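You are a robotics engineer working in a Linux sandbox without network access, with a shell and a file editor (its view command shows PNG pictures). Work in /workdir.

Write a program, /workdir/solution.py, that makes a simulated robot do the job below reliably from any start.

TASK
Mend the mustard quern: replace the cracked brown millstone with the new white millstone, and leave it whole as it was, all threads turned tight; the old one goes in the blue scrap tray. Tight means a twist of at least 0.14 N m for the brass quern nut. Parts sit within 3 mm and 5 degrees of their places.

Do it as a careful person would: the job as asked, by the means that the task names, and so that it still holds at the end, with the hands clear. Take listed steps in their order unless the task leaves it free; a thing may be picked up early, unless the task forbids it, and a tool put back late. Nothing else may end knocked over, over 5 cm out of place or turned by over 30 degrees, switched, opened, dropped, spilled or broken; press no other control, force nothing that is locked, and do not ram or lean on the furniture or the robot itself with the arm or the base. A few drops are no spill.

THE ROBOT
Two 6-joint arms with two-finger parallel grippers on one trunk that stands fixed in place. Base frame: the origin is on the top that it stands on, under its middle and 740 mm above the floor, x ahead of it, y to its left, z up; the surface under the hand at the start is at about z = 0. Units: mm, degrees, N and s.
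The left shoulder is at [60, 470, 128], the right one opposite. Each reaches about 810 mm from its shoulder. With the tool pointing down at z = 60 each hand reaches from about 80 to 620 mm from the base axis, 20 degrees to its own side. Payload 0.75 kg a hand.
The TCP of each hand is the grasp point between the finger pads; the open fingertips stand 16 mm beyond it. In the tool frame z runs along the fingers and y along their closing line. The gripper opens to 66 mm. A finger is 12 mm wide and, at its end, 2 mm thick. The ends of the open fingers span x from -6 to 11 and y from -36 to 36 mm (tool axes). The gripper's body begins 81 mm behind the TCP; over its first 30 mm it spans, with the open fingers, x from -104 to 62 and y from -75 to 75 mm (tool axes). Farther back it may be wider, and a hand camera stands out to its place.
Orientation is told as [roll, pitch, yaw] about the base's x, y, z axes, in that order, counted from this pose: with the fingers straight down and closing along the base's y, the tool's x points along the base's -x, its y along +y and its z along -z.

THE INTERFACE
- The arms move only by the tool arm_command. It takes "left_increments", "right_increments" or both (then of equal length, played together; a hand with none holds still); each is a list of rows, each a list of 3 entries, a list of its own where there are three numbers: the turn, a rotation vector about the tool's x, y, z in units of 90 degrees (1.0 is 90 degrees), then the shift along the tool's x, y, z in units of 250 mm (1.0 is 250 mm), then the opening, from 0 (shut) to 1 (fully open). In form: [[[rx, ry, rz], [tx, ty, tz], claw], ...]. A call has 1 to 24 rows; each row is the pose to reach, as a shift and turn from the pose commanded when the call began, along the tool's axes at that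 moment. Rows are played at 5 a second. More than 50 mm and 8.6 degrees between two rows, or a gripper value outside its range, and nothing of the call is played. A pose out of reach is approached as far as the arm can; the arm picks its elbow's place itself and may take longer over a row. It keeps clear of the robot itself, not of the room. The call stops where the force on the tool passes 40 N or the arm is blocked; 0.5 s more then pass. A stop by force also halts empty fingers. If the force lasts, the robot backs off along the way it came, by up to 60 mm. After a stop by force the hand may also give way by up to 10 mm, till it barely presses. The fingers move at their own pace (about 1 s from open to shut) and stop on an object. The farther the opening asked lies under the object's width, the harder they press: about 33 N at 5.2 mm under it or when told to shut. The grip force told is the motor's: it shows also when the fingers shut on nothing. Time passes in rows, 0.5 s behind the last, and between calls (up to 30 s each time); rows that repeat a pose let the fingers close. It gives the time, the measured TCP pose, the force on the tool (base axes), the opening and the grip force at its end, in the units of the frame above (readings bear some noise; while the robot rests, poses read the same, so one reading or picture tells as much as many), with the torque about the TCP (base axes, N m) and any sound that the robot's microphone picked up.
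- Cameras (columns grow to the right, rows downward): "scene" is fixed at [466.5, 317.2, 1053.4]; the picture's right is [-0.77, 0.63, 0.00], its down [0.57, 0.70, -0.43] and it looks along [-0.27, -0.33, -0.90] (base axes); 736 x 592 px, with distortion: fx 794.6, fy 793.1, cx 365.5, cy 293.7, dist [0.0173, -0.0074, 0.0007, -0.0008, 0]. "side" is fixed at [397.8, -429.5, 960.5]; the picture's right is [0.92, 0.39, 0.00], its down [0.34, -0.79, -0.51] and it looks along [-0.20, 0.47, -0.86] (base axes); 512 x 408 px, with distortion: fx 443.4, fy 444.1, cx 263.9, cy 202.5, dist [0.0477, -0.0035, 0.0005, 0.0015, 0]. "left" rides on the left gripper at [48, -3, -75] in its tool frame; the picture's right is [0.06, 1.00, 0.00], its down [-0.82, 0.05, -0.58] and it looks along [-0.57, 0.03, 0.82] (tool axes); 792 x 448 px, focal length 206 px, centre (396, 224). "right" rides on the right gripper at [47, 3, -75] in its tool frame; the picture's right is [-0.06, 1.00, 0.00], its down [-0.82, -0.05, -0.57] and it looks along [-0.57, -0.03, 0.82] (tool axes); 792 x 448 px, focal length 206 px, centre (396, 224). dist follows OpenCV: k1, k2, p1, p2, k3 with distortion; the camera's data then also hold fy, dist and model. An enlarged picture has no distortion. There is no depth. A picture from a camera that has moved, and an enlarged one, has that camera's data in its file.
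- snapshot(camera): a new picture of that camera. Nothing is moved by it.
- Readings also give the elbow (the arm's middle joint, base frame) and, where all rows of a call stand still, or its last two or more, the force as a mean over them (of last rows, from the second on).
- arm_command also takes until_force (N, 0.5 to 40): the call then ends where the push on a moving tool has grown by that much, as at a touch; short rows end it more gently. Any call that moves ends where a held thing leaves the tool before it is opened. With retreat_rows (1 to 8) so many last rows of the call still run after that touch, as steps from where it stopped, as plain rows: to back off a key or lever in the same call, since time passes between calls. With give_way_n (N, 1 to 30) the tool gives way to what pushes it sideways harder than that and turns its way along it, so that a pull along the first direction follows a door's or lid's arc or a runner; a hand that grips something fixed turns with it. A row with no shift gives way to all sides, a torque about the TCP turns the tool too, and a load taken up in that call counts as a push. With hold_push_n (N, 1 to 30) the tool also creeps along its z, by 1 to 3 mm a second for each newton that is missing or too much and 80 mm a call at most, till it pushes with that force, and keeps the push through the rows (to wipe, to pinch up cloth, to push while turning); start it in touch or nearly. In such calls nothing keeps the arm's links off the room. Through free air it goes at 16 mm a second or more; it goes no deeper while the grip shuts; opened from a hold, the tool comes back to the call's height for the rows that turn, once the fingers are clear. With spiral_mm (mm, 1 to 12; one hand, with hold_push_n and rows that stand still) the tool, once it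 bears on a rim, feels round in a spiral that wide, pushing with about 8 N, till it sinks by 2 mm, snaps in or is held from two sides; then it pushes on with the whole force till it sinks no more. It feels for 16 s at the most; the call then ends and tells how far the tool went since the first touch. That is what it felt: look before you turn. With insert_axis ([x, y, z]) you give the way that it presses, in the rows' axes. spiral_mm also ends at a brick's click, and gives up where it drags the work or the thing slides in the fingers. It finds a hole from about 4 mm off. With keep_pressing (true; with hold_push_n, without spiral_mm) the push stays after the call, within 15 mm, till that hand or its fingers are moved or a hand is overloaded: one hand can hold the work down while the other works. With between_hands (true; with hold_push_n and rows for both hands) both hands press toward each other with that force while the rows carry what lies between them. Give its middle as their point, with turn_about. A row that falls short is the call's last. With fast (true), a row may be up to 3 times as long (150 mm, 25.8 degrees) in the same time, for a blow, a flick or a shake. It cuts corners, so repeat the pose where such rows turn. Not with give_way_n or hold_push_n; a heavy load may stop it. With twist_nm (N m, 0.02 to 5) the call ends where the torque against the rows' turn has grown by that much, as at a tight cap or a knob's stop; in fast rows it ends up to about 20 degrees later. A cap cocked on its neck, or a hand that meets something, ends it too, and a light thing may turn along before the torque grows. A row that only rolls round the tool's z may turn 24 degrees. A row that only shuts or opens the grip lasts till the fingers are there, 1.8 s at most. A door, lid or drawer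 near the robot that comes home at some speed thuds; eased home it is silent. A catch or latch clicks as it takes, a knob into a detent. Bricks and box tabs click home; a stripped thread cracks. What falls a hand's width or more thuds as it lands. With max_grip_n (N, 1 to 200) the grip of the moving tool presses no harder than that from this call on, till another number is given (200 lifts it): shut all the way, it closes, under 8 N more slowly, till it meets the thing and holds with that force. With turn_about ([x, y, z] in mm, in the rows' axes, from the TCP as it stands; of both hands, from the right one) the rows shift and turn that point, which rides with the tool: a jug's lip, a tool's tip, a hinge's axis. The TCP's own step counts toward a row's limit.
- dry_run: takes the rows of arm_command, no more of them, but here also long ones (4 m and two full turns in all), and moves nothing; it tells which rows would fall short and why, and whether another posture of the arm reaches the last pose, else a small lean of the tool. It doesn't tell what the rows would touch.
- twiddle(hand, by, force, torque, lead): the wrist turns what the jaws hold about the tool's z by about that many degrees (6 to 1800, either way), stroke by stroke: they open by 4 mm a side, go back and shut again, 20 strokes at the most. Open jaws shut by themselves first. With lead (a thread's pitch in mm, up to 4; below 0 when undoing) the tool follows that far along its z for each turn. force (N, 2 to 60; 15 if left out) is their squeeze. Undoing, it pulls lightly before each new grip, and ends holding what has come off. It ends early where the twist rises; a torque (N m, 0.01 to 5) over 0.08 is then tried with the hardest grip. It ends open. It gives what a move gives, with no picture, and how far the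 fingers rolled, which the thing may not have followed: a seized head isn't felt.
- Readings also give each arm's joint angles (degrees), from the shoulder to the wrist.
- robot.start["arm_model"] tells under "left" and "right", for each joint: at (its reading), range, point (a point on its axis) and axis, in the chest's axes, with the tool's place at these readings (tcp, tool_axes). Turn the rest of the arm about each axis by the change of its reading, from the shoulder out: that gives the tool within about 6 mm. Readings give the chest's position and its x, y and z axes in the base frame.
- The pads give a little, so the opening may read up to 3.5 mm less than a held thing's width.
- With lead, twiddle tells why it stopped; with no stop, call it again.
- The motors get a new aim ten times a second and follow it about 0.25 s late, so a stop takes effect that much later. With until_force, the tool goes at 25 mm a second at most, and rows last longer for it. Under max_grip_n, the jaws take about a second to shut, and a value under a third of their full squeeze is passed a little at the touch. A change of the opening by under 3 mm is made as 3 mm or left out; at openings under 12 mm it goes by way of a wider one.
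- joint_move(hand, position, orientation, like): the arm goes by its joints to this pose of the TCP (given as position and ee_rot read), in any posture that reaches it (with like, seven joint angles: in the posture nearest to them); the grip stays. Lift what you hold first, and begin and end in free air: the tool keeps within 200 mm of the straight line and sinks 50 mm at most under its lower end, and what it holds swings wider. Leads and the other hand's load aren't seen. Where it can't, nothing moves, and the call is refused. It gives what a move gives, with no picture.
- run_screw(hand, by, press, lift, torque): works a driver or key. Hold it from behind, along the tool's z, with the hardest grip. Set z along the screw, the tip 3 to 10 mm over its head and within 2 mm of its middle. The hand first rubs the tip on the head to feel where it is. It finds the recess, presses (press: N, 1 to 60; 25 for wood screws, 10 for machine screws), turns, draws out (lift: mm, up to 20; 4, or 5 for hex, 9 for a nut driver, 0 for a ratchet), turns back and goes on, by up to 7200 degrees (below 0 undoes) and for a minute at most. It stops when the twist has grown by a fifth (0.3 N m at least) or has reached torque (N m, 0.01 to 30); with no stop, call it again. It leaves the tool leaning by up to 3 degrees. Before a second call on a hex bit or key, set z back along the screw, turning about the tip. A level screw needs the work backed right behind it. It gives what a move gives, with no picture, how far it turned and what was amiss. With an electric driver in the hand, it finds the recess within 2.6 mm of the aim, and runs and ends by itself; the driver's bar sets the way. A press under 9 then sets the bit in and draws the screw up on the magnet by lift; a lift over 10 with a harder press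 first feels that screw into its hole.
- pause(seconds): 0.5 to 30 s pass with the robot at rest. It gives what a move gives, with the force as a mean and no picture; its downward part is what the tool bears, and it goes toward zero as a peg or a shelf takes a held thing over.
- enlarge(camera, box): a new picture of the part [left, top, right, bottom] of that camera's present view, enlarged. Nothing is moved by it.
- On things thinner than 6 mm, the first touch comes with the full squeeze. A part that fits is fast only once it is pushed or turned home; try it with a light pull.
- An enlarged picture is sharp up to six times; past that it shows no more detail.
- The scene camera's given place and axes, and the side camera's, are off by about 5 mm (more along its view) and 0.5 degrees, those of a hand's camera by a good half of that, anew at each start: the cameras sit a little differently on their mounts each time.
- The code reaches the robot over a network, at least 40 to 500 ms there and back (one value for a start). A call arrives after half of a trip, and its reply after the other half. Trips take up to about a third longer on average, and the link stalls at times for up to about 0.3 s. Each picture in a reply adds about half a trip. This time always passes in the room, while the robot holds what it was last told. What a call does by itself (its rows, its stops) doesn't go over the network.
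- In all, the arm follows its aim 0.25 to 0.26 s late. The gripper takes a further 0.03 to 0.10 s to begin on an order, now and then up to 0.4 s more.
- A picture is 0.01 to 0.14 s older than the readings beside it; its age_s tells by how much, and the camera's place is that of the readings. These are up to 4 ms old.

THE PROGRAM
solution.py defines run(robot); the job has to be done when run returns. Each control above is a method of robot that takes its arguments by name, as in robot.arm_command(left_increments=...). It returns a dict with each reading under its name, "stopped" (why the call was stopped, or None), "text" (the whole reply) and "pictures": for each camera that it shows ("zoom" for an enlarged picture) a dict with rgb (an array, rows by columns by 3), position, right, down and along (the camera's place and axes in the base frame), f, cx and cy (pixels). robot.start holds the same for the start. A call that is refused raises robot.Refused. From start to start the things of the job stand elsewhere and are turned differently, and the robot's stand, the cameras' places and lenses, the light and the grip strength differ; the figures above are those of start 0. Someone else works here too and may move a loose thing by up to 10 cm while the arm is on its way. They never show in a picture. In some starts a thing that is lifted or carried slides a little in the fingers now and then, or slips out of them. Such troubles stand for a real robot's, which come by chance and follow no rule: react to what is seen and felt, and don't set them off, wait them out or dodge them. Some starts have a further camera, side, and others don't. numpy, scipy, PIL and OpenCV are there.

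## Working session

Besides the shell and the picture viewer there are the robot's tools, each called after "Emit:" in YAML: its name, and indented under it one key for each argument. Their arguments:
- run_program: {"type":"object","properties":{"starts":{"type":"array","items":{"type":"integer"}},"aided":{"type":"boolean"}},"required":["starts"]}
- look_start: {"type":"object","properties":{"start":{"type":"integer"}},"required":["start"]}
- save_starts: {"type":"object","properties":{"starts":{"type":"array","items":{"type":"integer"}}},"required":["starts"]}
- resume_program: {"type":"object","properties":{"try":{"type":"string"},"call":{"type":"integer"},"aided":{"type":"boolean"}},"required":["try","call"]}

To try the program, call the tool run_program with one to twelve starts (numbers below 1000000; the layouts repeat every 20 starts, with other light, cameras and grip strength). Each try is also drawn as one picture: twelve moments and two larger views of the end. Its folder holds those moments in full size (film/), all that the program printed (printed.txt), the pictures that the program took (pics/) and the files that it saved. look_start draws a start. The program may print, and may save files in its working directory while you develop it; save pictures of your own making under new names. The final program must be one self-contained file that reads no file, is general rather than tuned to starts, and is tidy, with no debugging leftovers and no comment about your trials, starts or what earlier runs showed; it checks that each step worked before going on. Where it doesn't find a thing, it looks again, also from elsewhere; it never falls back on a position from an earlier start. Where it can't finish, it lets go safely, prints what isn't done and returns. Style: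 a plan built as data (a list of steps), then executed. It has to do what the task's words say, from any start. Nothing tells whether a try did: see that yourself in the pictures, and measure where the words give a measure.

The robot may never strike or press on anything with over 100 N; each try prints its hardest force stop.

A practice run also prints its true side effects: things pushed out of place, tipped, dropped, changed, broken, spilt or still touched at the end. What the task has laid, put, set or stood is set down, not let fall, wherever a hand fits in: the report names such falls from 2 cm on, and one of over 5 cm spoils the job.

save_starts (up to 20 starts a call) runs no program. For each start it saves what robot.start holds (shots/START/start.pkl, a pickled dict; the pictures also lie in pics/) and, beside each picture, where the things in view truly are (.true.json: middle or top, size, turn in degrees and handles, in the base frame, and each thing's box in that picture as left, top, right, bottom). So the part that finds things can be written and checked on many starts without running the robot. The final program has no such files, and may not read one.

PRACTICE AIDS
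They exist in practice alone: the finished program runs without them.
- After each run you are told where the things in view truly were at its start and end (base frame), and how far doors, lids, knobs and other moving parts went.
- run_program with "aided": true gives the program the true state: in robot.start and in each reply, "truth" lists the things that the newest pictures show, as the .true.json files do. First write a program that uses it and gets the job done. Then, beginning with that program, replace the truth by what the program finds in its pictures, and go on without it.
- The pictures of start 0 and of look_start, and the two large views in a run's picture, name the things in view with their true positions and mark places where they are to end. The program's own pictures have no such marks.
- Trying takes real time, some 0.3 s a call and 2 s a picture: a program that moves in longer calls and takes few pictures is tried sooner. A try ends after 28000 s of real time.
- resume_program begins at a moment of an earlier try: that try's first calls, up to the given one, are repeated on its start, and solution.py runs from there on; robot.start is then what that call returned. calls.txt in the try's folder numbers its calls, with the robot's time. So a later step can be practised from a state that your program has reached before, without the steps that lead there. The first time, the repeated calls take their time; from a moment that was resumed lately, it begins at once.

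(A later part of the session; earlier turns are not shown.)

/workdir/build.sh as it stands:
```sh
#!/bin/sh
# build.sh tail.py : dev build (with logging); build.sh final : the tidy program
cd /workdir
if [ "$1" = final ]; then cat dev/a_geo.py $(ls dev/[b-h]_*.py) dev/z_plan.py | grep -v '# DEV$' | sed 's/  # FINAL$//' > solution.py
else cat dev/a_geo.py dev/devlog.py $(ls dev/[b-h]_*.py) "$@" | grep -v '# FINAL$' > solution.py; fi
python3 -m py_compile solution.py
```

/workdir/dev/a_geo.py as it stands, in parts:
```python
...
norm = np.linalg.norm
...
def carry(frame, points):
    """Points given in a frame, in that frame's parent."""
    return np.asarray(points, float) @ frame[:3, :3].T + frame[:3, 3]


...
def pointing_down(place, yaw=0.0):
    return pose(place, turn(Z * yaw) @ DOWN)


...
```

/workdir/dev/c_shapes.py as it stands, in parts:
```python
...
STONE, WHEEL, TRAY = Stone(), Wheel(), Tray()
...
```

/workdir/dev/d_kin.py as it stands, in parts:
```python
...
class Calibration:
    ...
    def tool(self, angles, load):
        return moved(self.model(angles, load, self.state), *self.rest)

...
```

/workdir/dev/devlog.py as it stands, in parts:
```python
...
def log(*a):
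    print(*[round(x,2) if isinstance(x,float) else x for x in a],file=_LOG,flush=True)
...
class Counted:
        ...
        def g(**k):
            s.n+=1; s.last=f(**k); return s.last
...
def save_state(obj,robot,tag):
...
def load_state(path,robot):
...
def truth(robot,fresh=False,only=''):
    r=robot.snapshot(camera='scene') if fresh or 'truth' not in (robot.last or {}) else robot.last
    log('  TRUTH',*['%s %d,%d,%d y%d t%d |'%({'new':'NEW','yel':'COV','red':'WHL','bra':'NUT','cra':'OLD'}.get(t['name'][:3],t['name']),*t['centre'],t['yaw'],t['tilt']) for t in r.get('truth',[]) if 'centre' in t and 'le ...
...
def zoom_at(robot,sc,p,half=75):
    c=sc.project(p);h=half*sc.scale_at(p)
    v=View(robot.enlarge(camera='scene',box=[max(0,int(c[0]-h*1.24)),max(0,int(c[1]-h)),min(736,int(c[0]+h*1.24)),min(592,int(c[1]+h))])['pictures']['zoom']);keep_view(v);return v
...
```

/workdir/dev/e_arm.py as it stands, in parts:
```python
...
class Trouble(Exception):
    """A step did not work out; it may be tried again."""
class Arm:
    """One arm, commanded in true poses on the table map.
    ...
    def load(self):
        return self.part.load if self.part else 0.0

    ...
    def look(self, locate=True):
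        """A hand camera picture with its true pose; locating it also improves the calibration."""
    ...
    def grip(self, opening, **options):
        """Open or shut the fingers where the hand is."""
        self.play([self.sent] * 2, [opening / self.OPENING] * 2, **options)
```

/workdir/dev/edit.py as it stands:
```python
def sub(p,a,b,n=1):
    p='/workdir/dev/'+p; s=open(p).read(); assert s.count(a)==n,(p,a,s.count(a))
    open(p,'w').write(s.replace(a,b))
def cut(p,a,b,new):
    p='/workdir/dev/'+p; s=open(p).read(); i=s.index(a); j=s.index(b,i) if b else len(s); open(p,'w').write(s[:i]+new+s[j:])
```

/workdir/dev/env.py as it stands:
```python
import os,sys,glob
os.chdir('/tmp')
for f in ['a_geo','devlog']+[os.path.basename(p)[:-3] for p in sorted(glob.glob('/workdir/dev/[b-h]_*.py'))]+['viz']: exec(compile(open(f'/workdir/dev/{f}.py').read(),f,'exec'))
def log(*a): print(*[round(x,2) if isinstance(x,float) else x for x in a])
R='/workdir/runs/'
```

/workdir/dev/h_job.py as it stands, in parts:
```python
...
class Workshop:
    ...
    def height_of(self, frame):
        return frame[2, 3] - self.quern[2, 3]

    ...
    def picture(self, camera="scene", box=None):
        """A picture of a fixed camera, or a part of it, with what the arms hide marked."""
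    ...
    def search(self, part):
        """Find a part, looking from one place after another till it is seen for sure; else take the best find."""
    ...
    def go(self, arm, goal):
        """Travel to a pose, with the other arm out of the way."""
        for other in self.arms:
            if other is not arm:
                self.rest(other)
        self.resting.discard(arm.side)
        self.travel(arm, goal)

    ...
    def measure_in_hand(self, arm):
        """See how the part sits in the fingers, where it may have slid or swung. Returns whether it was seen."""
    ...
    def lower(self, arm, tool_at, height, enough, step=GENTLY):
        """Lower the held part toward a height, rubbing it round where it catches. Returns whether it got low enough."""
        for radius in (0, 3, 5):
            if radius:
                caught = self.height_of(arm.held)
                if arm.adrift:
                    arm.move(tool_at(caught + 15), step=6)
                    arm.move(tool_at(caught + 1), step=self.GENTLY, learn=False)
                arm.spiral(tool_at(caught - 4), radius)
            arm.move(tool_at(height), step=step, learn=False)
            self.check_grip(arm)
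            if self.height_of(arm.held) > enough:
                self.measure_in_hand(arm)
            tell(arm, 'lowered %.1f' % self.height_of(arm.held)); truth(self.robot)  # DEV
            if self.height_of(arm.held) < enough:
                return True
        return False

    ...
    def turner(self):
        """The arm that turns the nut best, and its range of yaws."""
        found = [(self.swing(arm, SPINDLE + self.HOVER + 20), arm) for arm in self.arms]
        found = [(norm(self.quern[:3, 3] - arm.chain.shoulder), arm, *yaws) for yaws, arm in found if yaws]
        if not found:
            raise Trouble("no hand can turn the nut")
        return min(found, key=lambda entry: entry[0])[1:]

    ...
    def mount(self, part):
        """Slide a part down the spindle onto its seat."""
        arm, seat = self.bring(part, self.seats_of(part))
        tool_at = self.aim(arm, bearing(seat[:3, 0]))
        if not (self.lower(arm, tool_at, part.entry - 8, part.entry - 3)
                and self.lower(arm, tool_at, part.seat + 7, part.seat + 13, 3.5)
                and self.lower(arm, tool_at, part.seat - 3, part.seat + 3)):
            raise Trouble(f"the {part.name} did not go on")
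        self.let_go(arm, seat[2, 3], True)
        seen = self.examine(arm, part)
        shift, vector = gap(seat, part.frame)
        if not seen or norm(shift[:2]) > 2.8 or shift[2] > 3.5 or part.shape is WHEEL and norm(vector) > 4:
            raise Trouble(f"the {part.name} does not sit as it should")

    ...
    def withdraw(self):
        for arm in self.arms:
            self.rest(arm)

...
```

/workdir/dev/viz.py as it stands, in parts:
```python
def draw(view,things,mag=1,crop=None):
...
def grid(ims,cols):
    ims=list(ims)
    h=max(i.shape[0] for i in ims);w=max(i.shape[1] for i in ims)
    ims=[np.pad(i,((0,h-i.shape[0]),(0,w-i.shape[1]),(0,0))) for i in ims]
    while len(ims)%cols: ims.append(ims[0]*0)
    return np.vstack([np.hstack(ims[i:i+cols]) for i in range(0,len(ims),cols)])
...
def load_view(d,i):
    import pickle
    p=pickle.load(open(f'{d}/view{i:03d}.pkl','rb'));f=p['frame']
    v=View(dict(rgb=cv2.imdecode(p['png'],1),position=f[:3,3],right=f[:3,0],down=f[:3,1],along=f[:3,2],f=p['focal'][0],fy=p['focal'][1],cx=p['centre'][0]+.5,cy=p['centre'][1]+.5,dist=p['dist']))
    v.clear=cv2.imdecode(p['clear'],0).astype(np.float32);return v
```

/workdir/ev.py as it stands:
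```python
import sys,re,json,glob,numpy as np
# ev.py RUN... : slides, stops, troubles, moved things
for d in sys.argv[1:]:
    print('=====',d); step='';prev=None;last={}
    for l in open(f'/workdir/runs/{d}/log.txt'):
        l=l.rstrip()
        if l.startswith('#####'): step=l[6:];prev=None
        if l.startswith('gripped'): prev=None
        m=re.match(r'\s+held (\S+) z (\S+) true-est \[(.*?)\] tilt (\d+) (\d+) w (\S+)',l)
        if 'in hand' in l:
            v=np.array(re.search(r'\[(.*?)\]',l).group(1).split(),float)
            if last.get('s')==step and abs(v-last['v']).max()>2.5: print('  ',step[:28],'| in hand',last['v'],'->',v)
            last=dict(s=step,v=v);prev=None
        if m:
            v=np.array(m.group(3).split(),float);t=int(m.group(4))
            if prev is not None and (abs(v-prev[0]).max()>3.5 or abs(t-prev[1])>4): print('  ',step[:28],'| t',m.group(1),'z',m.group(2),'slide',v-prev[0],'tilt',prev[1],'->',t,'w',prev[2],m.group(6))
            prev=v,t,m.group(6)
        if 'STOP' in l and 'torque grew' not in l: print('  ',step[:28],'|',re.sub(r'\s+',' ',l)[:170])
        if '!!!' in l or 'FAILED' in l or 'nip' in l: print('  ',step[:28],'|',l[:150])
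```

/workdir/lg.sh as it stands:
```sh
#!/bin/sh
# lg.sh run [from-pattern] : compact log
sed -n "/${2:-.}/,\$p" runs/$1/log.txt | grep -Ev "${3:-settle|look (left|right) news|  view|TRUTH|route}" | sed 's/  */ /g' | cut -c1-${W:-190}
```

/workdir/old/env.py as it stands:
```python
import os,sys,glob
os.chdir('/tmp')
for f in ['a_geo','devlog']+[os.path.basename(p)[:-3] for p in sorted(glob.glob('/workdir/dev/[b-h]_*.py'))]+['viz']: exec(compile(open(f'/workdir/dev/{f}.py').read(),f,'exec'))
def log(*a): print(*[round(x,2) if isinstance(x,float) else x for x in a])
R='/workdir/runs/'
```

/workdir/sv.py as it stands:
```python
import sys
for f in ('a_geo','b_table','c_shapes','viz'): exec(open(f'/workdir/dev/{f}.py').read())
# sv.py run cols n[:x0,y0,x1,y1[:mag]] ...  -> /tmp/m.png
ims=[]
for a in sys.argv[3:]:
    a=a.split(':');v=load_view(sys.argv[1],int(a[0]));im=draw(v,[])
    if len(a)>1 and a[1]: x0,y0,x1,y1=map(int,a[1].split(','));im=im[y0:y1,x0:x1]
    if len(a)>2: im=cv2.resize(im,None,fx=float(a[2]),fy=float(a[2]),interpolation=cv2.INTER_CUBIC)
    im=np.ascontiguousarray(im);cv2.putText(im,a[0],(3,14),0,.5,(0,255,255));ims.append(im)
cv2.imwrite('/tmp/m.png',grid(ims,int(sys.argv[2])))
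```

```bash
cd /workdir; W=170 ./lg.sh 036_start44 'unscrew' 'settle|look (left|right) news|route|STATE' | sed 's/NEW [^|]*|//; s/COV[^|]*|//; s/OLD.*//' | awk '/pulled/{c++} c>=9' | head -70; python3 ev.py 036_start40 036_start18 036_start51 036_start59 | cut -c1-180
```

```text
pulled 0.1 143.8 tool [185.69 -75.19 152.06] w 25.3 32.8 F [ 0.8 1.8 -16.1] [0.15, -0.15, 0.0] 
 TRUTH WHL 182,-69,122 y90 t0 | NUT 182,-70,140 y-70 t0 |
pulled 3.0 154.1 tool [185.02 -76.88 155.66] w 25.3 32.9 F [ 0.4 -0.9 -3.7] [0.1, -0.1, 0.01] 
 TRUTH WHL 182,-69,122 y90 t0 | NUT 180,-72,144 y154 t1 |
pulled 7.5 155.2 tool [184.93 -76.36 160.15] w 25.3 33.1 F [-0.2 -0.7 -3.6] [0.09, -0.08, -0.02] 
 TRUTH WHL 182,-69,122 y90 t0 | NUT 180,-71,148 y154 t1 |
 held 156.9 z 181 true-est [-12. -19. -70.] tilt 172 1 w 0.0
 STOP 156.9 tool [185.01 -76.79 201.05] w 0.0 24.6 F [ 0.1 1.3 -2.4] [0.08, -0.1, -0.03] stopped in row 5 (right hand): the held thing left the tool; the commanded pose i
!!! TROUBLE the brass nut slipped out of the fingers 
 TRUTH   WHL 182,-69,122 y90 t0 | NUT 171,-96,118 y105 t172 | 
 TRUTH   WHL 182,-69,122 y90 t0 | NUT 171,-96,118 y105 t172 | 
##### lay the nut aside
 resync [-0.61 -0.22 -1.24] [-0.13 0.01 0.2 ]
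 view 11
 examine brass nut [182.03 -78.35 124.02] 0.27 0.0 0.82
 view 12
 reach brass nut [181.47 -79.12 123.1 ] 0.82
 view 13
 reach brass nut [180.66 -79.96 121.59] 0.65
gripped 174.8 tool [182.25 -79.55 140.6 ] w 27.2 33.5 F [1.1 2.8 0.8] [-0.09, 0.01, 0.02] 
 TRUTH   WHL 182,-69,122 y82 t0 | NUT 171,-96,118 y105 t174 |
 held 176.0 z 138 true-est [ -9. -16. -27.] tilt 174 0 w 0.0
 STOP 176.0 tool [182.1 -79.68 156.65] w 0.0 25.5 F [ 0.8 0.4 -2.8] [0.1, -0.05, -0.03] stopped in row 3 (right hand): the held thing left the tool; the commanded pose is
!!! TROUBLE the brass nut slipped out of the fingers 
 TRUTH   WHL 183,-69,122 y82 t0 | NUT 171,-96,118 y105 t174 |
 resync [0.4 1.93 1.23] [-0.26 -0.01 0.21]
 view 14
 spot brass nut [ -92.57 -119.89 0. ] 0.0 0.6
 view 15
 spot brass nut [ 36.97 -211.56 0. ] 0.0 0.56
 view 16
 spot brass nut [ 519.25 -105.52 0. ] 0.0 0.53
 view 17
 spot brass nut [ 529.25 -404.88 0. ] 0.0 0.47
 view 18
 spot brass nut [ 176.1 -231.3 0. ] 0.0 0.52
 view 19
 spot brass nut [174.13 -7.2 0. ] 0.0 0.49
 view 20
 spot brass nut [272.5 -83.58 0. ] 0.0 0.63
 view 21
 spot brass nut [251.5 36.83 0. ] 0.0 0.53
 view 22
 spot brass nut [521.79 360.38 0. ] 0.0 0.46
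 view 23
 spot brass nut [ -11.75 -176.83 0. ] 0.0 0.56
 view 24
 spot brass nut [ 331.62 -226.25 0. ] 0.0 0.57
 view 25
 spot brass nut [ 509.16 -269.16 0. ] 0.0 0.56
!!! TROUBLE no hand can get at the brass nut 
 TRUTH   WHL 183,-69,122 y82 t0 | NUT 171,-96,118 y105 t174 |
 view 26
 spot brass nut [ -92.57 -119.89 0. ] 0.0 0.6
 view 27
 spot brass nut [ 36.92 -211.32 0. ] 0.0 0.56
 view 28
 spot brass nut [ 519.84 -181.41 0. ] 0.0 0.54
 view 29
 spot brass nut [ 530.64 -402.64 0. ] 0.0 0.47
 view 30
 spot brass nut [272.25 -79.19 0. ] 0.0 0.53
 view 31
 spot brass nut [174.43 -7. 0. ] 0.0 0.5
 view 32
 spot brass nut [273.17 -83.83 0. ] 0.0 0.63
 view 33
 spot brass nut [251.64 36.64 0. ] 0.0 0.54
 view 34
 spot brass nut [521.54 364.81 0. ] 0.0 0.47
===== 036_start40
   lay the nut aside |  STOP 151.9 tool [ 288.83 -221.97 30.97] w 0.0 25.3 F [0.4 0.2 1.4] [0.07, 0.02, 0.0] stopped in row 10 (right hand): the held thing left the tool; the comma
   lay the nut aside | !!! TROUBLE the brass nut slipped out of the fingers
   take the hand wheel off |  STOP 208.5 tool [183.01 -62.86 178.85] w 0.0 24.1 F [ 0.4 0.1 -3.2] [0.1, -0.04, -0.04] stopped in row 7 (right hand): the held thing left the tool; t
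   take the hand wheel off | !!! TROUBLE the hand wheel slipped out of the fingers
   start the nut on its thread |  STOP 559.1 tool [187.52 -62.67 149.05] w 25.0 33.1 F [ 0. 1.4 -3.9] [-0.22, -0.18, 0.01] stopped in row 6 (right hand): the force on the tool pass
   start the nut on its thread | t 565.8 z 132 slide [-4.  2.  0.] tilt 0 -> 0 w 25.0 35.8
   turn the nut tight |   nip 0.04 [-0.01  0.25  0.25  0.24  0.23  0.28]
===== 036_start18
   put the white millstone on | t 354.6 z 52 slide [ 1.  1. -5.] tilt 0 -> 0 w 27.7 47.9
   start the nut on its thread |  STOP 496.1 tool [274.51 -83.31 154.69] w 25.1 33.0 F [-1.5 -5. -5.6] [0.25, -0.11, 0.0] stopped in row 7 (right hand): the force on the tool passe
   turn the nut tight |   nip 0.04 [0.02 0.21 0.19 0.24 0.23 0.23 0.32]
===== 036_start51
   take the hand wheel off | in hand [-2.28  0.44 37.14] -> [-4.94  0.36 35.6 ]
   take the hand wheel off | in hand [-4.94  0.36 35.6 ] -> [-2.21  0.41 37.1 ]
   take the hand wheel off | in hand [-2.34  0.54 37.21] -> [-5.72  0.34 34.02]
   take the hand wheel off | in hand [-5.72  0.34 34.02] -> [-2.33  0.54 37.21]
   put the white millstone on |  STOP 367.4 tool [273.91 -75.91 154.91] w 25.6 32.2 F [ 1.7 -2.6 2.2] [0.2, 0.05, 0.01] stopped in row 24 (left hand): the force on the tool passed 
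   put the white millstone on | in hand [22.75  0.07 39.95] -> [28.3   0.06 34.55]
   put the white millstone on | t 404.3 z 54 slide [-1.  2. -5.] tilt 0 -> 0 w 25.6 47.7
   put the hand wheel back | in hand [-3.2   0.58 35.92] -> [-5.84  0.5  34.28]
   put the hand wheel back | in hand [-5.84  0.5  34.28] -> [-3.2   0.58 35.92]
   start the nut on its thread | t 562.5 z 137 slide [1. 0. 0.] tilt 5 -> 0 w 25.1 25.1
   turn the nut tight |   nip 0.04 [-0.02  0.2   0.23  0.18  0.26]
===== 036_start59
   put the white millstone on |  STOP 363.8 tool [140.41 124.23 93.83] w 0.0 22.8 F [ 0.3 0.4 -2.5] [-0.07, -0.05, 0.03] stopped in row 4 (left hand): the held thing left the tool;
   put the white millstone on | !!! TROUBLE the white millstone slipped out of the fingers
   put the white millstone on | t 436.1 z 52 slide [-1.  1. -4.] tilt 0 -> 0 w 27.7 47.9
   turn the nut tight |   nip 0.03 [-0.04  0.21  0.21  0.25]
```

```bash
cd /workdir && for r in 13 29 41 43; do echo == $r; sed -n '/put the white/,$p' runs/036_start$r/log.txt | grep -o "^####.*\|NEW [^|]*\|examine white.*\|in hand white.*\|^lowered\|^over" | uniq | head -22 | tr '\n' ';' | sed 's/  */ /g'; echo; grep "examine cracked" runs/036_start$r/log.txt | head -2; done
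```

```text
== 13
##### put the white millstone on;examine white millstone [ 305.64 -152.06 2.34] -23.19 0.0 0.99;NEW 306,-140,21 y-83 t0 ;in hand white millstone [ 2.85 0.46 44.11] [-0.87 0.3 -0. ] 1.0;in hand white millstone [ 2.93 0.55 44.11] [ 0.25 -0.12 -0. ] 0.96;over;NEW 133,31,160 y-90 t0 ;lowered;NEW 132,31,148 y-91 t1 ;lowered;NEW 132,31,83 y-98 t0 ;lowered;NEW 132,30,73 y-98 t0 ;examine white millstone [129.95 22.08 51.05] -39.75 0.0 0.89;NEW 132,31,69 y-98 t0 ;##### put the cover back;NEW 132,31,69 y-98 t0 ;over;NEW 132,31,69 y-98 t0 ;lowered;NEW 132,31,69 y-98 t0 ;lowered;
  examine cracked millstone [129.73  22.4   50.49] 29.47 0.0 0.97
  examine cracked millstone [129.73  22.43  50.47] 29.28 0.0 0.97
== 29
##### put the white millstone on;examine white millstone [251.22 189.89 -0.57] 14.88 0.0 0.91;examine white millstone [251.14 189.84 -0.73] 14.43 0.0 0.98;examine white millstone [251.16 189.82 -0.8 ] 14.44 0.0 0.97;NEW 255,183,21 y-106 t0 ;in hand white millstone [ 2.95 0.36 45.55] [ 0.1 -0.06 0. ] 0.99;in hand white millstone [ 2.93 0.36 45.33] [0.37 0.11 0. ] 0.98;over;NEW 218,-30,162 y-90 t0 ;lowered;NEW 218,-30,149 y-90 t0 ;lowered;NEW 218,-30,80 y-82 t0 ;lowered;NEW 218,-30,71 y-82 t1 ;examine white millstone [215.02 -22.52 47.28] 38.06 0.0 0.97;NEW 218,-30,69 y-82 t0 ;##### put the cover back;NEW 218,-30,69 y-82 t0 ;over;NEW 218,-30,69 y-82 t0 ;lowered;
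  examine cracked millstone [215.33 -22.23  46.25] 29.95 0.0 0.97
  examine cracked millstone [215.32 -22.31  46.17] 30.07 0.0 0.97
== 41
##### put the white millstone on;examine white millstone [360.9 157.62 1.05] 27.55 0.0 0.88;examine white millstone [360.91 158.12 1.35] 26.54 0.0 0.91;examine white millstone [360.99 158.02 1.29] 26.45 0.0 0.89;NEW 349,152,21 y-33 t0 ;in hand white millstone [18.14 0.27 42.5 ] [-0.25 0.2 0. ] 0.93;in hand white millstone [18.07 0.45 42.52] [-0.13 -0.17 -0. ] 0.92;over;NEW 268,-80,160 y-30 t0 ;lowered;NEW 268,-81,150 y-31 t0 ;lowered;NEW 267,-80,83 y-33 t0 ;lowered;NEW 268,-80,72 y-39 t0 ;examine white millstone [279.19 -75.3 49.71] 21.72 0.0 0.84;NEW 268,-80,69 y-39 t0 ;##### put the cover back;NEW 268,-80,69 y-39 t0 ;over;NEW 268,-80,69 y-39 t0 ;lowered;
  examine cracked millstone [279.28 -76.63  49.11] 29.45 0.0 0.95
  examine cracked millstone [279.24 -76.77  49.04] 29.26 0.0 0.97
== 43
##### put the white millstone on;examine white millstone [209.55 164.94 -0.33] -1.48 0.0 0.99;NEW 218,174,21 y178 t0 ;in hand white millstone [ 1.62 -0.12 44.25] [ 0.33 0.22 -0. ] 0.98;in hand white millstone [ 1.6 -0.09 44.16] [ 0.09 -0.02 -0. ] 0.98;over;NEW 168,20,161 y150 t0 ;lowered;NEW 168,19,149 y150 t0 ;lowered;NEW 168,20,77 y157 t2 ;lowered;NEW 168,20,70 y157 t1 ;examine white millstone [160.95 10.49 48.37] -22.26 0.0 0.98;NEW 168,20,69 y157 t0 ;##### put the cover back;NEW 168,20,69 y157 t0 ;over;NEW 168,20,69 y157 t0 ;lowered;NEW 168,20,69 y157 t0 ;lowered;
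  examine cracked millstone [160.6   10.29  48.31] 30.58 0.0 0.97
  examine cracked millstone [160.7   10.31  48.03] 30.76 0.0 0.99
```

```bash
cd /workdir && cat > slips.py <<'E'
import sys,re,glob
for f in sorted(sum((glob.glob(f'/workdir/runs/{g}/log.txt') for g in sys.argv[1:]),[])):
    L=open(f).read().split('\n');step='';g=None
    for i,l in enumerate(L):
        if l.startswith('#####'): step=l[6:26]
        if l.startswith(('gripped','pulled')): g=re.search(r'(\S+) tool \[(.*?)\]',l).groups()
        if 'slipped out' in l:
            s=next((re.search(r'STOP (\S+) tool \[(.*?)\].*row (\d+)',x) for x in L[i-4:i] if 'STOP' in x),None)
            key={'nut':'NUT','wheel':'WHL','cracked':'OLD','white':'NEW','cover':'COV'};k=next(v for a,v in key.items() if a in l)
            t=re.search(k+r' [^|]*',L[i+1])
            r=lambda s:[round(float(x)) for x in s.split()]
            print(f[14:26],step,'| grip',r(g[1]),'| slip after',s and (round(float(s[1])-float(g[0]),1),r(s[2]),'row',s[3]),'|',t and t[0])
E
python3 slips.py '02[56]*' '036*'; python3 sv.py runs/036_start44 3 11:200,50,600,400:1.5 12:200,50,600,400:1.5 14:150,150,550,500:1.5; grep -A1 "view 14" runs/036_start44/log.txt | head -2
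```

```text
026_start16/ start the nut on its | grip [229, -180, 20] | slip after (2.0, [230, -178, 51], 'row', '6') | NUT 228,-179,7 y41 t0 
026_start25/ lay the nut aside | grip [141, -14, 163] | slip after (9.7, [170, -200, 67], 'row', '18') | NUT 154,-200,7 y109 t0 
026_start35/ put the white millst | grip [250, 219, 46] | slip after (6.9, [287, 12, 197], 'row', '14') | NEW 286,60,21 y49 t0 
026_start8/l put the white millst | grip [309, 220, 43] | slip after (6.0, [254, 84, 172], 'row', '11') | NEW 295,144,21 y-37 t0 
026_start8/l put the white millst | grip [295, 139, 43] | slip after (1.7, [295, 140, 74], 'row', '7') | NEW 297,146,21 y-35 t0 
026_start8/l start the nut on its | grip [130, 199, 19] | slip after (5.1, [130, 199, 93], 'row', '5') | NUT 117,188,13 y135 t90 
036_start40/ lay the nut aside | grip [185, -63, 157] | slip after (15.8, [289, -222, 31], 'row', '10') | NUT 289,-230,7 y7 t0 
036_start40/ take the hand wheel  | grip [182, -64, 122] | slip after (1.8, [183, -63, 179], 'row', '7') | WHL 182,-69,122 y97 t0 
036_start44/ unscrew the nut | grip [185, -76, 160] | slip after (1.7, [185, -77, 201], 'row', '5') | NUT 171,-96,118 y105 t172 
036_start44/ lay the nut aside | grip [182, -80, 141] | slip after (1.2, [182, -80, 157], 'row', '3') | NUT 171,-96,118 y105 t174 
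036_start59/ put the white millst | grip [141, 125, 45] | slip after (4.6, [140, 124, 94], 'row', '4') | NEW 132,124,21 y-81 t0 
  view 14
  spot brass nut [ -92.57 -119.89    0.  ] 0.0 0.6
```

View /tmp/m.png

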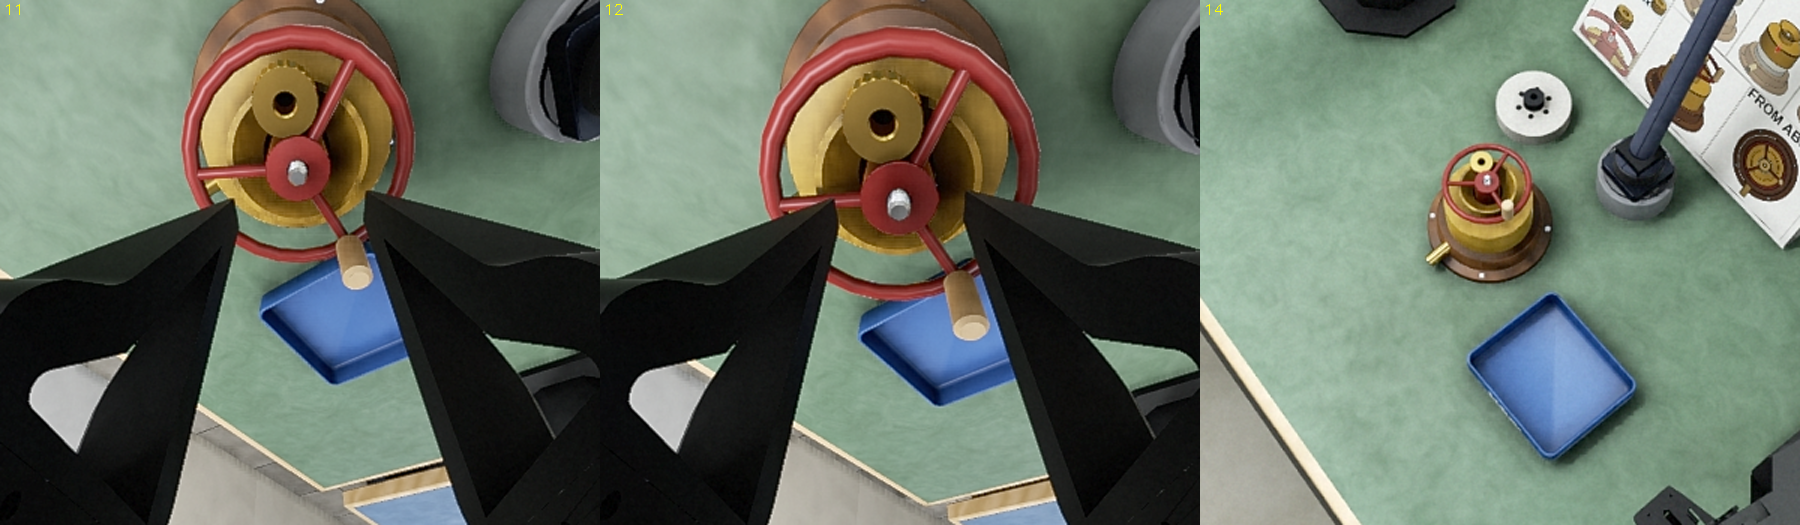

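```bash
cd /workdir
cat > dev/x11.py <<'E'
import json
G = json.load(open('/workdir/dev/gremlin.txt'))
_play, _carry_out = Arm.play, carry_out
def play(self, poses, claws=None, **options):
    if G.get('shop') and self.part and self.part.name == G['now'] and claws is None and G['step'] in G['title']:
        shop = G['shop']; offset = self.tool[:3, 3] - self.sent[:3, 3]
        for i, frame in enumerate(poses):
            place = carry(frame, self.in_hand[:3, 3]) + offset - shop.quern[:3, 3]
            r = norm(place[:2])
            if place[2] > G['z'] and (r <= G['r'] if G.get('back') else r >= G['r']):
                poses = (poses + [poses[-1]] * 3)[:i + 3]; claw = self.claw
                _play(self, poses, [claw] * i + [(self.width + 10) / 66] * 3, **options)
                self.grip(0); G['now'] = None; G['done'] = True
                log('!!! GREMLIN', place); truth(self.robot, True)
                return False
    return _play(self, poses, claws, **options)
Arm.play = play
def carry_out(shop, title, action, name):
    if 'shop' not in G:
        rng = np.random.default_rng(int(abs(sum(shop.robot.start['left_contact_force']) * 1e3 + shop.robot.start['pictures']['left']['rgb'].sum())))
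        G['now'], G['step'], radii, zs = G['cases'][rng.integers(len(G['cases']))]
        G['r'], G['z'] = max(0, rng.uniform(*radii)), rng.uniform(*zs); G['shop'] = shop
    G['title'] = title
    if not G['stop']:
        return _carry_out(shop, title, action, name)
    log('#####', title)
    try:
        action(shop, *([shop.parts[name]] if name else []))
        return True
    except Trouble as trouble:
        log('!!! TROUBLE', trouble); save_state((shop, shop.number), shop.robot, f'c{shop.robot.n}')
        if not G.get('done'):
            return carry_out(shop, title, action, name)
    shop.withdraw(); v = shop.picture(); zoom_at(shop.robot, v, shop.quern[:3, 3] + 70 * Z, 130)
    arm, first, last = shop.turner(); arm.claw = 1.0
    for yaw in (first, (first + last) / 2, last):
        shop.go(arm, pointing_down(shop.quern[:3, 3] + 215 * Z, yaw)); arm.look()
    truth(shop.robot, True); save_state((shop, shop.number), shop.robot, 'seen')
    shop.give_up = lambda: None
    globals()['print'] = lambda *a, file=None, **k: file and __import__('builtins').print(*a, file=file, **k)
    return False
E
echo '{"stop":true,"cases":[["brass nut","nut",[-30,50],[150,180]]]}' > dev/gremlin.txt
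cat > /tmp/e.py <<'E'
exec(open('/workdir/dev/edit.py').read())
sub('h_job.py','''            if self.height_of(arm.held) > enough:
                self.measure_in_hand(arm)
''','''            if self.height_of(arm.held) > enough or measure:
                self.measure_in_hand(arm)
''') if 0 else None
sub('h_job.py','''        if not (self.lower(arm, tool_at, part.entry - 8, part.entry - 3)
                and self.lower(arm, tool_at, part.seat + 7, part.seat + 13, 3.5)
                and self.lower(arm, tool_at, part.seat - 3, part.seat + 3)):
            raise Trouble(f"the {part.name} did not go on")
''','''        for height, enough, step in ((part.entry - 8, part.entry - 3, self.GENTLY), (part.seat + 7, part.seat + 13, 3.5)):
            if not self.lower(arm, tool_at, height, enough, step):
                raise Trouble(f"the {part.name} did not go on")
        if part.shape is STONE:
            self.measure_in_hand(arm)
        if not self.lower(arm, tool_at, part.seat - 3, part.seat + 3):
            raise Trouble(f"the {part.name} did not go down to its seat")
''')
E
python3 /tmp/e.py; ./build.sh dev/z_plan.py dev/x11.py
```

```text
(no output)
```

Emit:
run_program:
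  starts: [100,101,102,103,105,106,107,108,109,110,112,119]
  aided: true

```text
start 100: the program ran to its end; ended at 184 s after 91 calls; force stops 0; side effects: none; picture: runs/037_start100/film.png
truly, at the start (base frame, mm): new white millstone middle [147.0, -279.0, 21.0], turned 156.0 degrees; yellow stone cover middle [182.0, -70.0, 73.0], turned 90.0 degrees; red hand wheel middle [182.0, -69.0, 122.0], turned 90.0 degrees; brass quern nut middle [182.0, -70.0, 133.0], turned 90.0 degrees; cracked brown millstone middle [182.0, -70.0, 69.0], turned 90.0 degrees; quern scrap top [233.0, 105.0, 4.0], turned 60.0 degrees
truly, at the end (base frame, mm): new white millstone middle [147.0, -279.0, 21.0], turned 156.0 degrees; yellow stone cover middle [182.0, -70.0, 73.0], turned 90.0 degrees; red hand wheel middle [182.0, -69.0, 122.0], turned 93.0 degrees; brass quern nut middle [201.0, -48.0, 124.0], turned -106.0 degrees; cracked brown millstone middle [182.0, -70.0, 69.0], turned 90.0 degrees; quern scrap top [233.0, 105.0, 4.0], turned 60.0 degrees; blue scrap tray middle [233.0, 105.0, 15.0], turned 60.0 degrees; quern leaflet middle [-166.0, 38.0, 133.0], turned 89.0 degrees

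start 101: the program ran to its end; ended at 177 s after 89 calls; force stops 0; side effects: none; picture: runs/037_start101/film.png
truly, at the start (base frame, mm): new white millstone middle [349.0, 152.0, 21.0], turned -33.0 degrees; yellow stone cover middle [268.0, -80.0, 73.0], turned -90.0 degrees; red hand wheel middle [268.0, -81.0, 122.0], turned -90.0 degrees; brass quern nut middle [268.0, -80.0, 133.0], turned -90.0 degrees; cracked brown millstone middle [268.0, -80.0, 69.0], turned -90.0 degrees; quern scrap top [312.0, -268.0, 4.0], turned -67.0 degrees; blue scrap tray middle [312.0, -268.0, 15.0], turned -67.0 degrees; quern leaflet middle [579.0, -53.0, 133.0], turned -99.0 degrees
truly, at the end (base frame, mm): new white millstone middle [349.0, 152.0, 21.0], turned -33.0 degrees; yellow stone cover middle [268.0, -80.0, 73.0], turned -90.0 degrees; red hand wheel middle [268.0, -81.0, 122.0], turned -90.0 degrees; brass quern nut middle [268.0, -80.0, 141.0], turned -47.0 degrees; cracked brown millstone middle [268.0, -80.0, 69.0], turned -90.0 degrees; quern scrap top [312.0, -268.0, 4.0], turned -67.0 degrees; blue scrap tray middle [312.0, -268.0, 15.0], turned -67.0 degrees; quern leaflet middle [579.0, -53.0, 133.0], turned -99.0 degrees

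start 102: the program ran to its end; ended at 191 s after 89 calls; force stops 0; side effects: none; picture: runs/037_start102/film.png
truly, at the start (base frame, mm): new white millstone middle [290.0, 202.0, 21.0], turned -172.0 degrees; yellow stone cover middle [218.0, 70.0, 73.0], turned -90.0 degrees; red hand wheel middle [218.0, 69.0, 122.0], turned -90.0 degrees; brass quern nut middle [218.0, 70.0, 133.0], turned -90.0 degrees; cracked brown millstone middle [218.0, 70.0, 69.0], turned -90.0 degrees; quern scrap top [185.0, -180.0, 4.0], turned -110.0 degrees; quern leaflet middle [483.0, 86.0, 133.0], turned -88.0 degrees; blue scrap tray middle [185.0, -180.0, 15.0], turned -110.0 degrees
truly, at the end (base frame, mm): new white millstone middle [290.0, 202.0, 21.0], turned -172.0 degrees; yellow stone cover middle [218.0, 70.0, 73.0], turned -90.0 degrees; red hand wheel middle [218.0, 69.0, 122.0], turned -90.0 degrees; brass quern nut middle [218.0, 70.0, 141.0], turned -27.0 degrees; cracked brown millstone middle [218.0, 70.0, 69.0], turned -90.0 degrees; quern scrap top [185.0, -180.0, 4.0], turned -110.0 degrees; quern leaflet middle [483.0, 86.0, 133.0], turned -88.0 degrees; blue scrap tray middle [185.0, -180.0, 15.0], turned -110.0 degrees

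start 103: the program ran to its end; ended at 197 s after 90 calls; force stops 0; side effects: none; picture: runs/037_start103/film.png
truly, at the start (base frame, mm): new white millstone middle [218.0, 174.0, 21.0], turned 178.0 degrees; yellow stone cover middle [168.0, 20.0, 73.0], turned -90.0 degrees; red hand wheel middle [168.0, 19.0, 122.0], turned -90.0 degrees; brass quern nut middle [168.0, 20.0, 133.0], turned -90.0 degrees; cracked brown millstone middle [168.0, 20.0, 69.0], turned -90.0 degrees; quern scrap top [197.0, -165.0, 4.0], turned -77.0 degrees; quern leaflet middle [444.0, -103.0, 133.0], turned -88.0 degrees; blue scrap tray middle [197.0, -165.0, 15.0], turned -77.0 degrees
truly, at the end (base frame, mm): new white millstone middle [218.0, 174.0, 21.0], turned 178.0 degrees; yellow stone cover middle [168.0, 20.0, 73.0], turned -90.0 degrees; red hand wheel middle [168.0, 19.0, 122.0], turned -90.0 degrees; brass quern nut middle [168.0, 20.0, 141.0], turned 8.0 degrees; cracked brown millstone middle [168.0, 20.0, 69.0], turned -90.0 degrees; quern scrap top [197.0, -165.0, 4.0], turned -77.0 degrees; blue scrap tray middle [197.0, -165.0, 15.0], turned -77.0 degrees; quern leaflet middle [444.0, -103.0, 133.0], turned -88.0 degrees

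start 105: the program ran to its end; ended at 277 s after 160 calls; force stops 0; side effects: none; picture: runs/037_start105/film.png
truly, at the start (base frame, mm): new white millstone middle [7.0, -184.0, 21.0], turned 152.0 degrees; yellow stone cover middle [132.0, -20.0, 73.0], turned 90.0 degrees; red hand wheel middle [132.0, -19.0, 122.0], turned 90.0 degrees; brass quern nut middle [132.0, -20.0, 133.0], turned 90.0 degrees; cracked brown millstone middle [132.0, -20.0, 69.0], turned 90.0 degrees; quern scrap top [246.0, 202.0, 4.0], turned 95.0 degrees; blue scrap tray middle [246.0, 202.0, 15.0], turned 95.0 degrees
truly, at the end (base frame, mm): new white millstone middle [7.0, -184.0, 21.0], turned 152.0 degrees; yellow stone cover middle [132.0, -20.0, 73.0], turned 90.0 degrees; red hand wheel middle [132.0, -19.0, 122.0], turned 90.0 degrees; brass quern nut middle [132.0, -20.0, 141.0], turned 151.0 degrees; cracked brown millstone middle [132.0, -20.0, 69.0], turned 90.0 degrees; quern scrap top [246.0, 202.0, 4.0], turned 95.0 degrees; blue scrap tray middle [246.0, 202.0, 15.0], turned 95.0 degrees; quern leaflet middle [-213.0, 23.0, 133.0], turned 95.0 degrees

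start 106: the program ran to its end; ended at 169 s after 93 calls; force stops 0; side effects: none; picture: runs/037_start106/film.png
truly, at the start (base frame, mm): new white millstone middle [126.0, -197.0, 21.0], turned 79.0 degrees; yellow stone cover middle [132.0, 30.0, 73.0], turned 90.0 degrees; red hand wheel middle [132.0, 31.0, 122.0], turned 90.0 degrees; brass quern nut middle [132.0, 30.0, 133.0], turned 90.0 degrees; cracked brown millstone middle [132.0, 30.0, 69.0], turned 90.0 degrees; quern scrap top [83.0, 235.0, 4.0], turned 87.0 degrees; blue scrap tray middle [83.0, 235.0, 15.0], turned 87.0 degrees
truly, at the end (base frame, mm): new white millstone middle [126.0, -197.0, 21.0], turned 79.0 degrees; yellow stone cover middle [132.0, 30.0, 73.0], turned 90.0 degrees; red hand wheel middle [132.0, 31.0, 122.0], turned 90.0 degrees; brass quern nut middle [132.0, 30.0, 141.0], turned -156.0 degrees; cracked brown millstone middle [132.0, 30.0, 69.0], turned 90.0 degrees; quern scrap top [83.0, 235.0, 4.0], turned 87.0 degrees; blue scrap tray middle [83.0, 235.0, 15.0], turned 87.0 degrees; quern leaflet middle [-210.0, 19.0, 133.0], turned 101.0 degrees

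start 107: the program ran to its end; ended at 197 s after 95 calls; force stops 0; side effects: none; picture: runs/037_start107/film.png
truly, at the start (base frame, mm): new white millstone middle [167.0, -207.0, 21.0], turned -41.0 degrees; yellow stone cover middle [132.0, 30.0, 73.0], turned 90.0 degrees; red hand wheel middle [132.0, 31.0, 122.0], turned 90.0 degrees; brass quern nut middle [132.0, 30.0, 133.0], turned 90.0 degrees; cracked brown millstone middle [132.0, 30.0, 69.0], turned 90.0 degrees; quern scrap top [72.0, 237.0, 4.0], turned 101.0 degrees; blue scrap tray middle [72.0, 237.0, 15.0], turned 101.0 degrees
truly, at the end (base frame, mm): new white millstone middle [167.0, -207.0, 21.0], turned -41.0 degrees; yellow stone cover middle [132.0, 30.0, 73.0], turned 90.0 degrees; red hand wheel middle [132.0, 31.0, 122.0], turned 90.0 degrees; brass quern nut middle [157.0, 35.0, 122.0], turned 124.0 degrees; cracked brown millstone middle [132.0, 30.0, 69.0], turned 90.0 degrees; quern scrap top [72.0, 237.0, 4.0], turned 101.0 degrees; blue scrap tray middle [72.0, 237.0, 15.0], turned 101.0 degrees; quern leaflet middle [-170.0, -39.0, 133.0], turned 93.0 degrees

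start 108: the program ran to its end; ended at 202 s after 92 calls; force stops 0; side effects: none; picture: runs/037_start108/film.png
truly, at the start (base frame, mm): new white millstone middle [308.0, 224.0, 21.0], turned -36.0 degrees; yellow stone cover middle [168.0, 20.0, 73.0], turned -90.0 degrees; red hand wheel middle [168.0, 19.0, 122.0], turned -90.0 degrees; brass quern nut middle [168.0, 20.0, 133.0], turned -90.0 degrees; cracked brown millstone middle [168.0, 20.0, 69.0], turned -90.0 degrees; quern scrap top [293.0, -185.0, 4.0], turned -76.0 degrees; blue scrap tray middle [293.0, -185.0, 15.0], turned -76.0 degrees; quern leaflet middle [536.0, -33.0, 133.0], turned -100.0 degrees
truly, at the end (base frame, mm): new white millstone middle [308.0, 224.0, 21.0], turned -36.0 degrees; yellow stone cover middle [168.0, 20.0, 73.0], turned -90.0 degrees; red hand wheel middle [168.0, 19.0, 122.0], turned -90.0 degrees; brass quern nut middle [175.0, 50.0, 118.0], turned -46.0 degrees; cracked brown millstone middle [168.0, 20.0, 69.0], turned -90.0 degrees; quern scrap top [293.0, -185.0, 4.0], turned -76.0 degrees; blue scrap tray middle [293.0, -185.0, 15.0], turned -76.0 degrees; quern leaflet middle [536.0, -33.0, 133.0], turned -100.0 degrees

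start 109: the program ran to its end; ended at 202 s after 93 calls; force stops 0; side effects: none; picture: runs/037_start109/film.png
truly, at the start (base frame, mm): new white millstone middle [255.0, 183.0, 21.0], turned -106.0 degrees; yellow stone cover middle [218.0, -30.0, 73.0], turned -90.0 degrees; red hand wheel middle [218.0, -31.0, 122.0], turned -90.0 degrees; brass quern nut middle [218.0, -30.0, 133.0], turned -90.0 degrees; cracked brown millstone middle [218.0, -30.0, 69.0], turned -90.0 degrees; quern scrap top [243.0, -224.0, 4.0], turned -109.0 degrees; blue scrap tray middle [243.0, -224.0, 15.0], turned -109.0 degrees; quern leaflet middle [529.0, -40.0, 133.0], turned -70.0 degrees
truly, at the end (base frame, mm): new white millstone middle [255.0, 183.0, 21.0], turned -106.0 degrees; yellow stone cover middle [218.0, -30.0, 73.0], turned -90.0 degrees; red hand wheel middle [218.0, -31.0, 122.0], turned -90.0 degrees; brass quern nut middle [131.0, -53.0, 12.0], turned 36.0 degrees; cracked brown millstone middle [218.0, -30.0, 69.0], turned -90.0 degrees; quern scrap top [243.0, -224.0, 4.0], turned -109.0 degrees; blue scrap tray middle [243.0, -224.0, 15.0], turned -109.0 degrees; quern leaflet middle [529.0, -40.0, 133.0], turned -70.0 degrees

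start 110: the program ran to its end; ended at 192 s after 89 calls; force stops 0; side effects: none; picture: runs/037_start110/film.png
truly, at the start (base frame, mm): new white millstone middle [164.0, 179.0, 21.0], turned 97.0 degrees; yellow stone cover middle [268.0, 20.0, 73.0], turned -90.0 degrees; red hand wheel middle [268.0, 19.0, 122.0], turned -90.0 degrees; brass quern nut middle [268.0, 20.0, 133.0], turned -90.0 degrees; cracked brown millstone middle [268.0, 20.0, 69.0], turned -90.0 degrees; quern scrap top [278.0, -178.0, 4.0], turned -91.0 degrees; blue scrap tray middle [278.0, -178.0, 15.0], turned -91.0 degrees; quern leaflet middle [526.0, 138.0, 133.0], turned -102.0 degrees
truly, at the end (base frame, mm): new white millstone middle [164.0, 179.0, 21.0], turned 97.0 degrees; yellow stone cover middle [268.0, 20.0, 73.0], turned -90.0 degrees; red hand wheel middle [268.0, 19.0, 122.0], turned -98.0 degrees; brass quern nut middle [268.0, 20.0, 141.0], turned -22.0 degrees; cracked brown millstone middle [268.0, 20.0, 69.0], turned -90.0 degrees; quern scrap top [278.0, -178.0, 4.0], turned -91.0 degrees; blue scrap tray middle [278.0, -178.0, 15.0], turned -91.0 degrees; quern leaflet middle [526.0, 138.0, 133.0], turned -102.0 degrees

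start 112: the program ran to its end; ended at 187 s after 91 calls; force stops 0; side effects: none; picture: runs/037_start112/film.png
truly, at the start (base frame, mm): new white millstone middle [72.0, -245.0, 21.0], turned 3.0 degrees; yellow stone cover middle [182.0, 30.0, 73.0], turned 90.0 degrees; red hand wheel middle [182.0, 31.0, 122.0], turned 90.0 degrees; brass quern nut middle [182.0, 30.0, 133.0], turned 90.0 degrees; cracked brown millstone middle [182.0, 30.0, 69.0], turned 90.0 degrees; quern scrap top [217.0, 269.0, 4.0], turned 122.0 degrees; blue scrap tray middle [217.0, 269.0, 15.0], turned 122.0 degrees
truly, at the end (base frame, mm): new white millstone middle [72.0, -245.0, 21.0], turned 3.0 degrees; yellow stone cover middle [182.0, 30.0, 73.0], turned 90.0 degrees; red hand wheel middle [182.0, 31.0, 122.0], turned 90.0 degrees; brass quern nut middle [170.0, 5.0, 123.0], turned -81.0 degrees; cracked brown millstone middle [182.0, 30.0, 69.0], turned 90.0 degrees; quern scrap top [217.0, 269.0, 4.0], turned 122.0 degrees; blue scrap tray middle [217.0, 269.0, 15.0], turned 122.0 degrees; quern leaflet middle [-186.0, -76.0, 133.0], turned 97.0 degrees

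start 119: the program ran to its end; ended at 203 s after 91 calls; force stops 0; side effects: none; picture: runs/037_start119/film.png
truly, at the start (base frame, mm): new white millstone middle [137.0, 125.0, 21.0], turned -80.0 degrees; yellow stone cover middle [268.0, 20.0, 73.0], turned -90.0 degrees; red hand wheel middle [268.0, 19.0, 122.0], turned -90.0 degrees; brass quern nut middle [268.0, 20.0, 133.0], turned -90.0 degrees; cracked brown millstone middle [268.0, 20.0, 69.0], turned -90.0 degrees; quern scrap top [231.0, -174.0, 4.0], turned -111.0 degrees; blue scrap tray middle [231.0, -174.0, 15.0], turned -111.0 degrees; quern leaflet middle [570.0, 64.0, 133.0], turned -110.0 degrees
truly, at the end (base frame, mm): new white millstone middle [137.0, 125.0, 21.0], turned -80.0 degrees; yellow stone cover middle [268.0, 20.0, 73.0], turned -90.0 degrees; red hand wheel middle [268.0, 19.0, 122.0], turned -90.0 degrees; brass quern nut middle [265.0, 44.0, 122.0], turned -119.0 degrees; cracked brown millstone middle [268.0, 20.0, 69.0], turned -90.0 degrees; quern scrap top [231.0, -174.0, 4.0], turned -111.0 degrees; blue scrap tray middle [231.0, -174.0, 15.0], turned -111.0 degrees; quern leaflet middle [570.0, 64.0, 133.0], turned -110.0 degrees
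```

```bash
cd /workdir; for d in runs/037_*; do echo $d $(grep "GREMLIN" $d/log.txt) $(grep TRUTH $d/log.txt | tail -1 | grep -o "NUT[^|]*") $(grep -c TROUBLE $d/log.txt); done; grep "TROUBLE" runs/037_start105/log.txt;  cat > /tmp/t.py <<'E'
exec(open('/workdir/dev/env.py').read())
ims=[]
for s in (100,107,108,112,119,109):
    d=R+f'037_start{s}'; n=len(glob.glob(d+'/view*')); shop=load_state(d+'/state_seen.pkl',None)[0]
    for k in (n-3,n-2,n-1,n):
        v=load_view(d,k); im=draw(v,[])
        if k==n-3: ims.append(cv2.resize(im[40:-40,110:-110],(300,300),interpolation=cv2.INTER_AREA))
        else: ims.append(im[0:300,246:546])
cv2.imwrite('/tmp/m.png',grid([ims[i*4+j] for j in range(3) for i in range(6)],6))
E
python3 /tmp/t.py
```

```text
runs/037_start100 !!! GREMLIN [ 35.81 -11.71 191.57] NUT 201,-48,124 y-106 t96 1
runs/037_start101 !!! GREMLIN [ -2.19 -1.51 181.39] NUT 268,-80,141 y-47 t0 1
runs/037_start102 !!! GREMLIN [ 0.49 2.65 157.68] NUT 218,70,141 y-27 t0 1
runs/037_start103 !!! GREMLIN [ -1.19 1.02 169.47] NUT 168,20,141 y8 t0 1
runs/037_start105 !!! GREMLIN [ -1.21 -1. 168.17] NUT 132,-20,141 y151 t0 1
runs/037_start106 !!! GREMLIN [ 0.2 -1.91 180.64] NUT 132,30,141 y-156 t0 1
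runs/037_start107 !!! GREMLIN [ 37.06 13.02 191.8 ] NUT 157,35,122 y124 t61 1
runs/037_start108 !!! GREMLIN [ 5.68 16.46 198.56] NUT 175,50,118 y-46 t180 1
runs/037_start109 !!! GREMLIN [-28.35 -33.29 185.29] NUT 131,-53,12 y36 t156 1
runs/037_start110 !!! GREMLIN [ -0.03 0.78 172.11] NUT 268,20,141 y-22 t0 1
runs/037_start112 !!! GREMLIN [ 39.37 17.11 190.95] NUT 170,5,123 y-81 t102 1
runs/037_start119 !!! GREMLIN [ 26.87 29.23 196.66] NUT 265,44,122 y-119 t64 1
!!! TROUBLE the brass nut slipped out of the fingers
```

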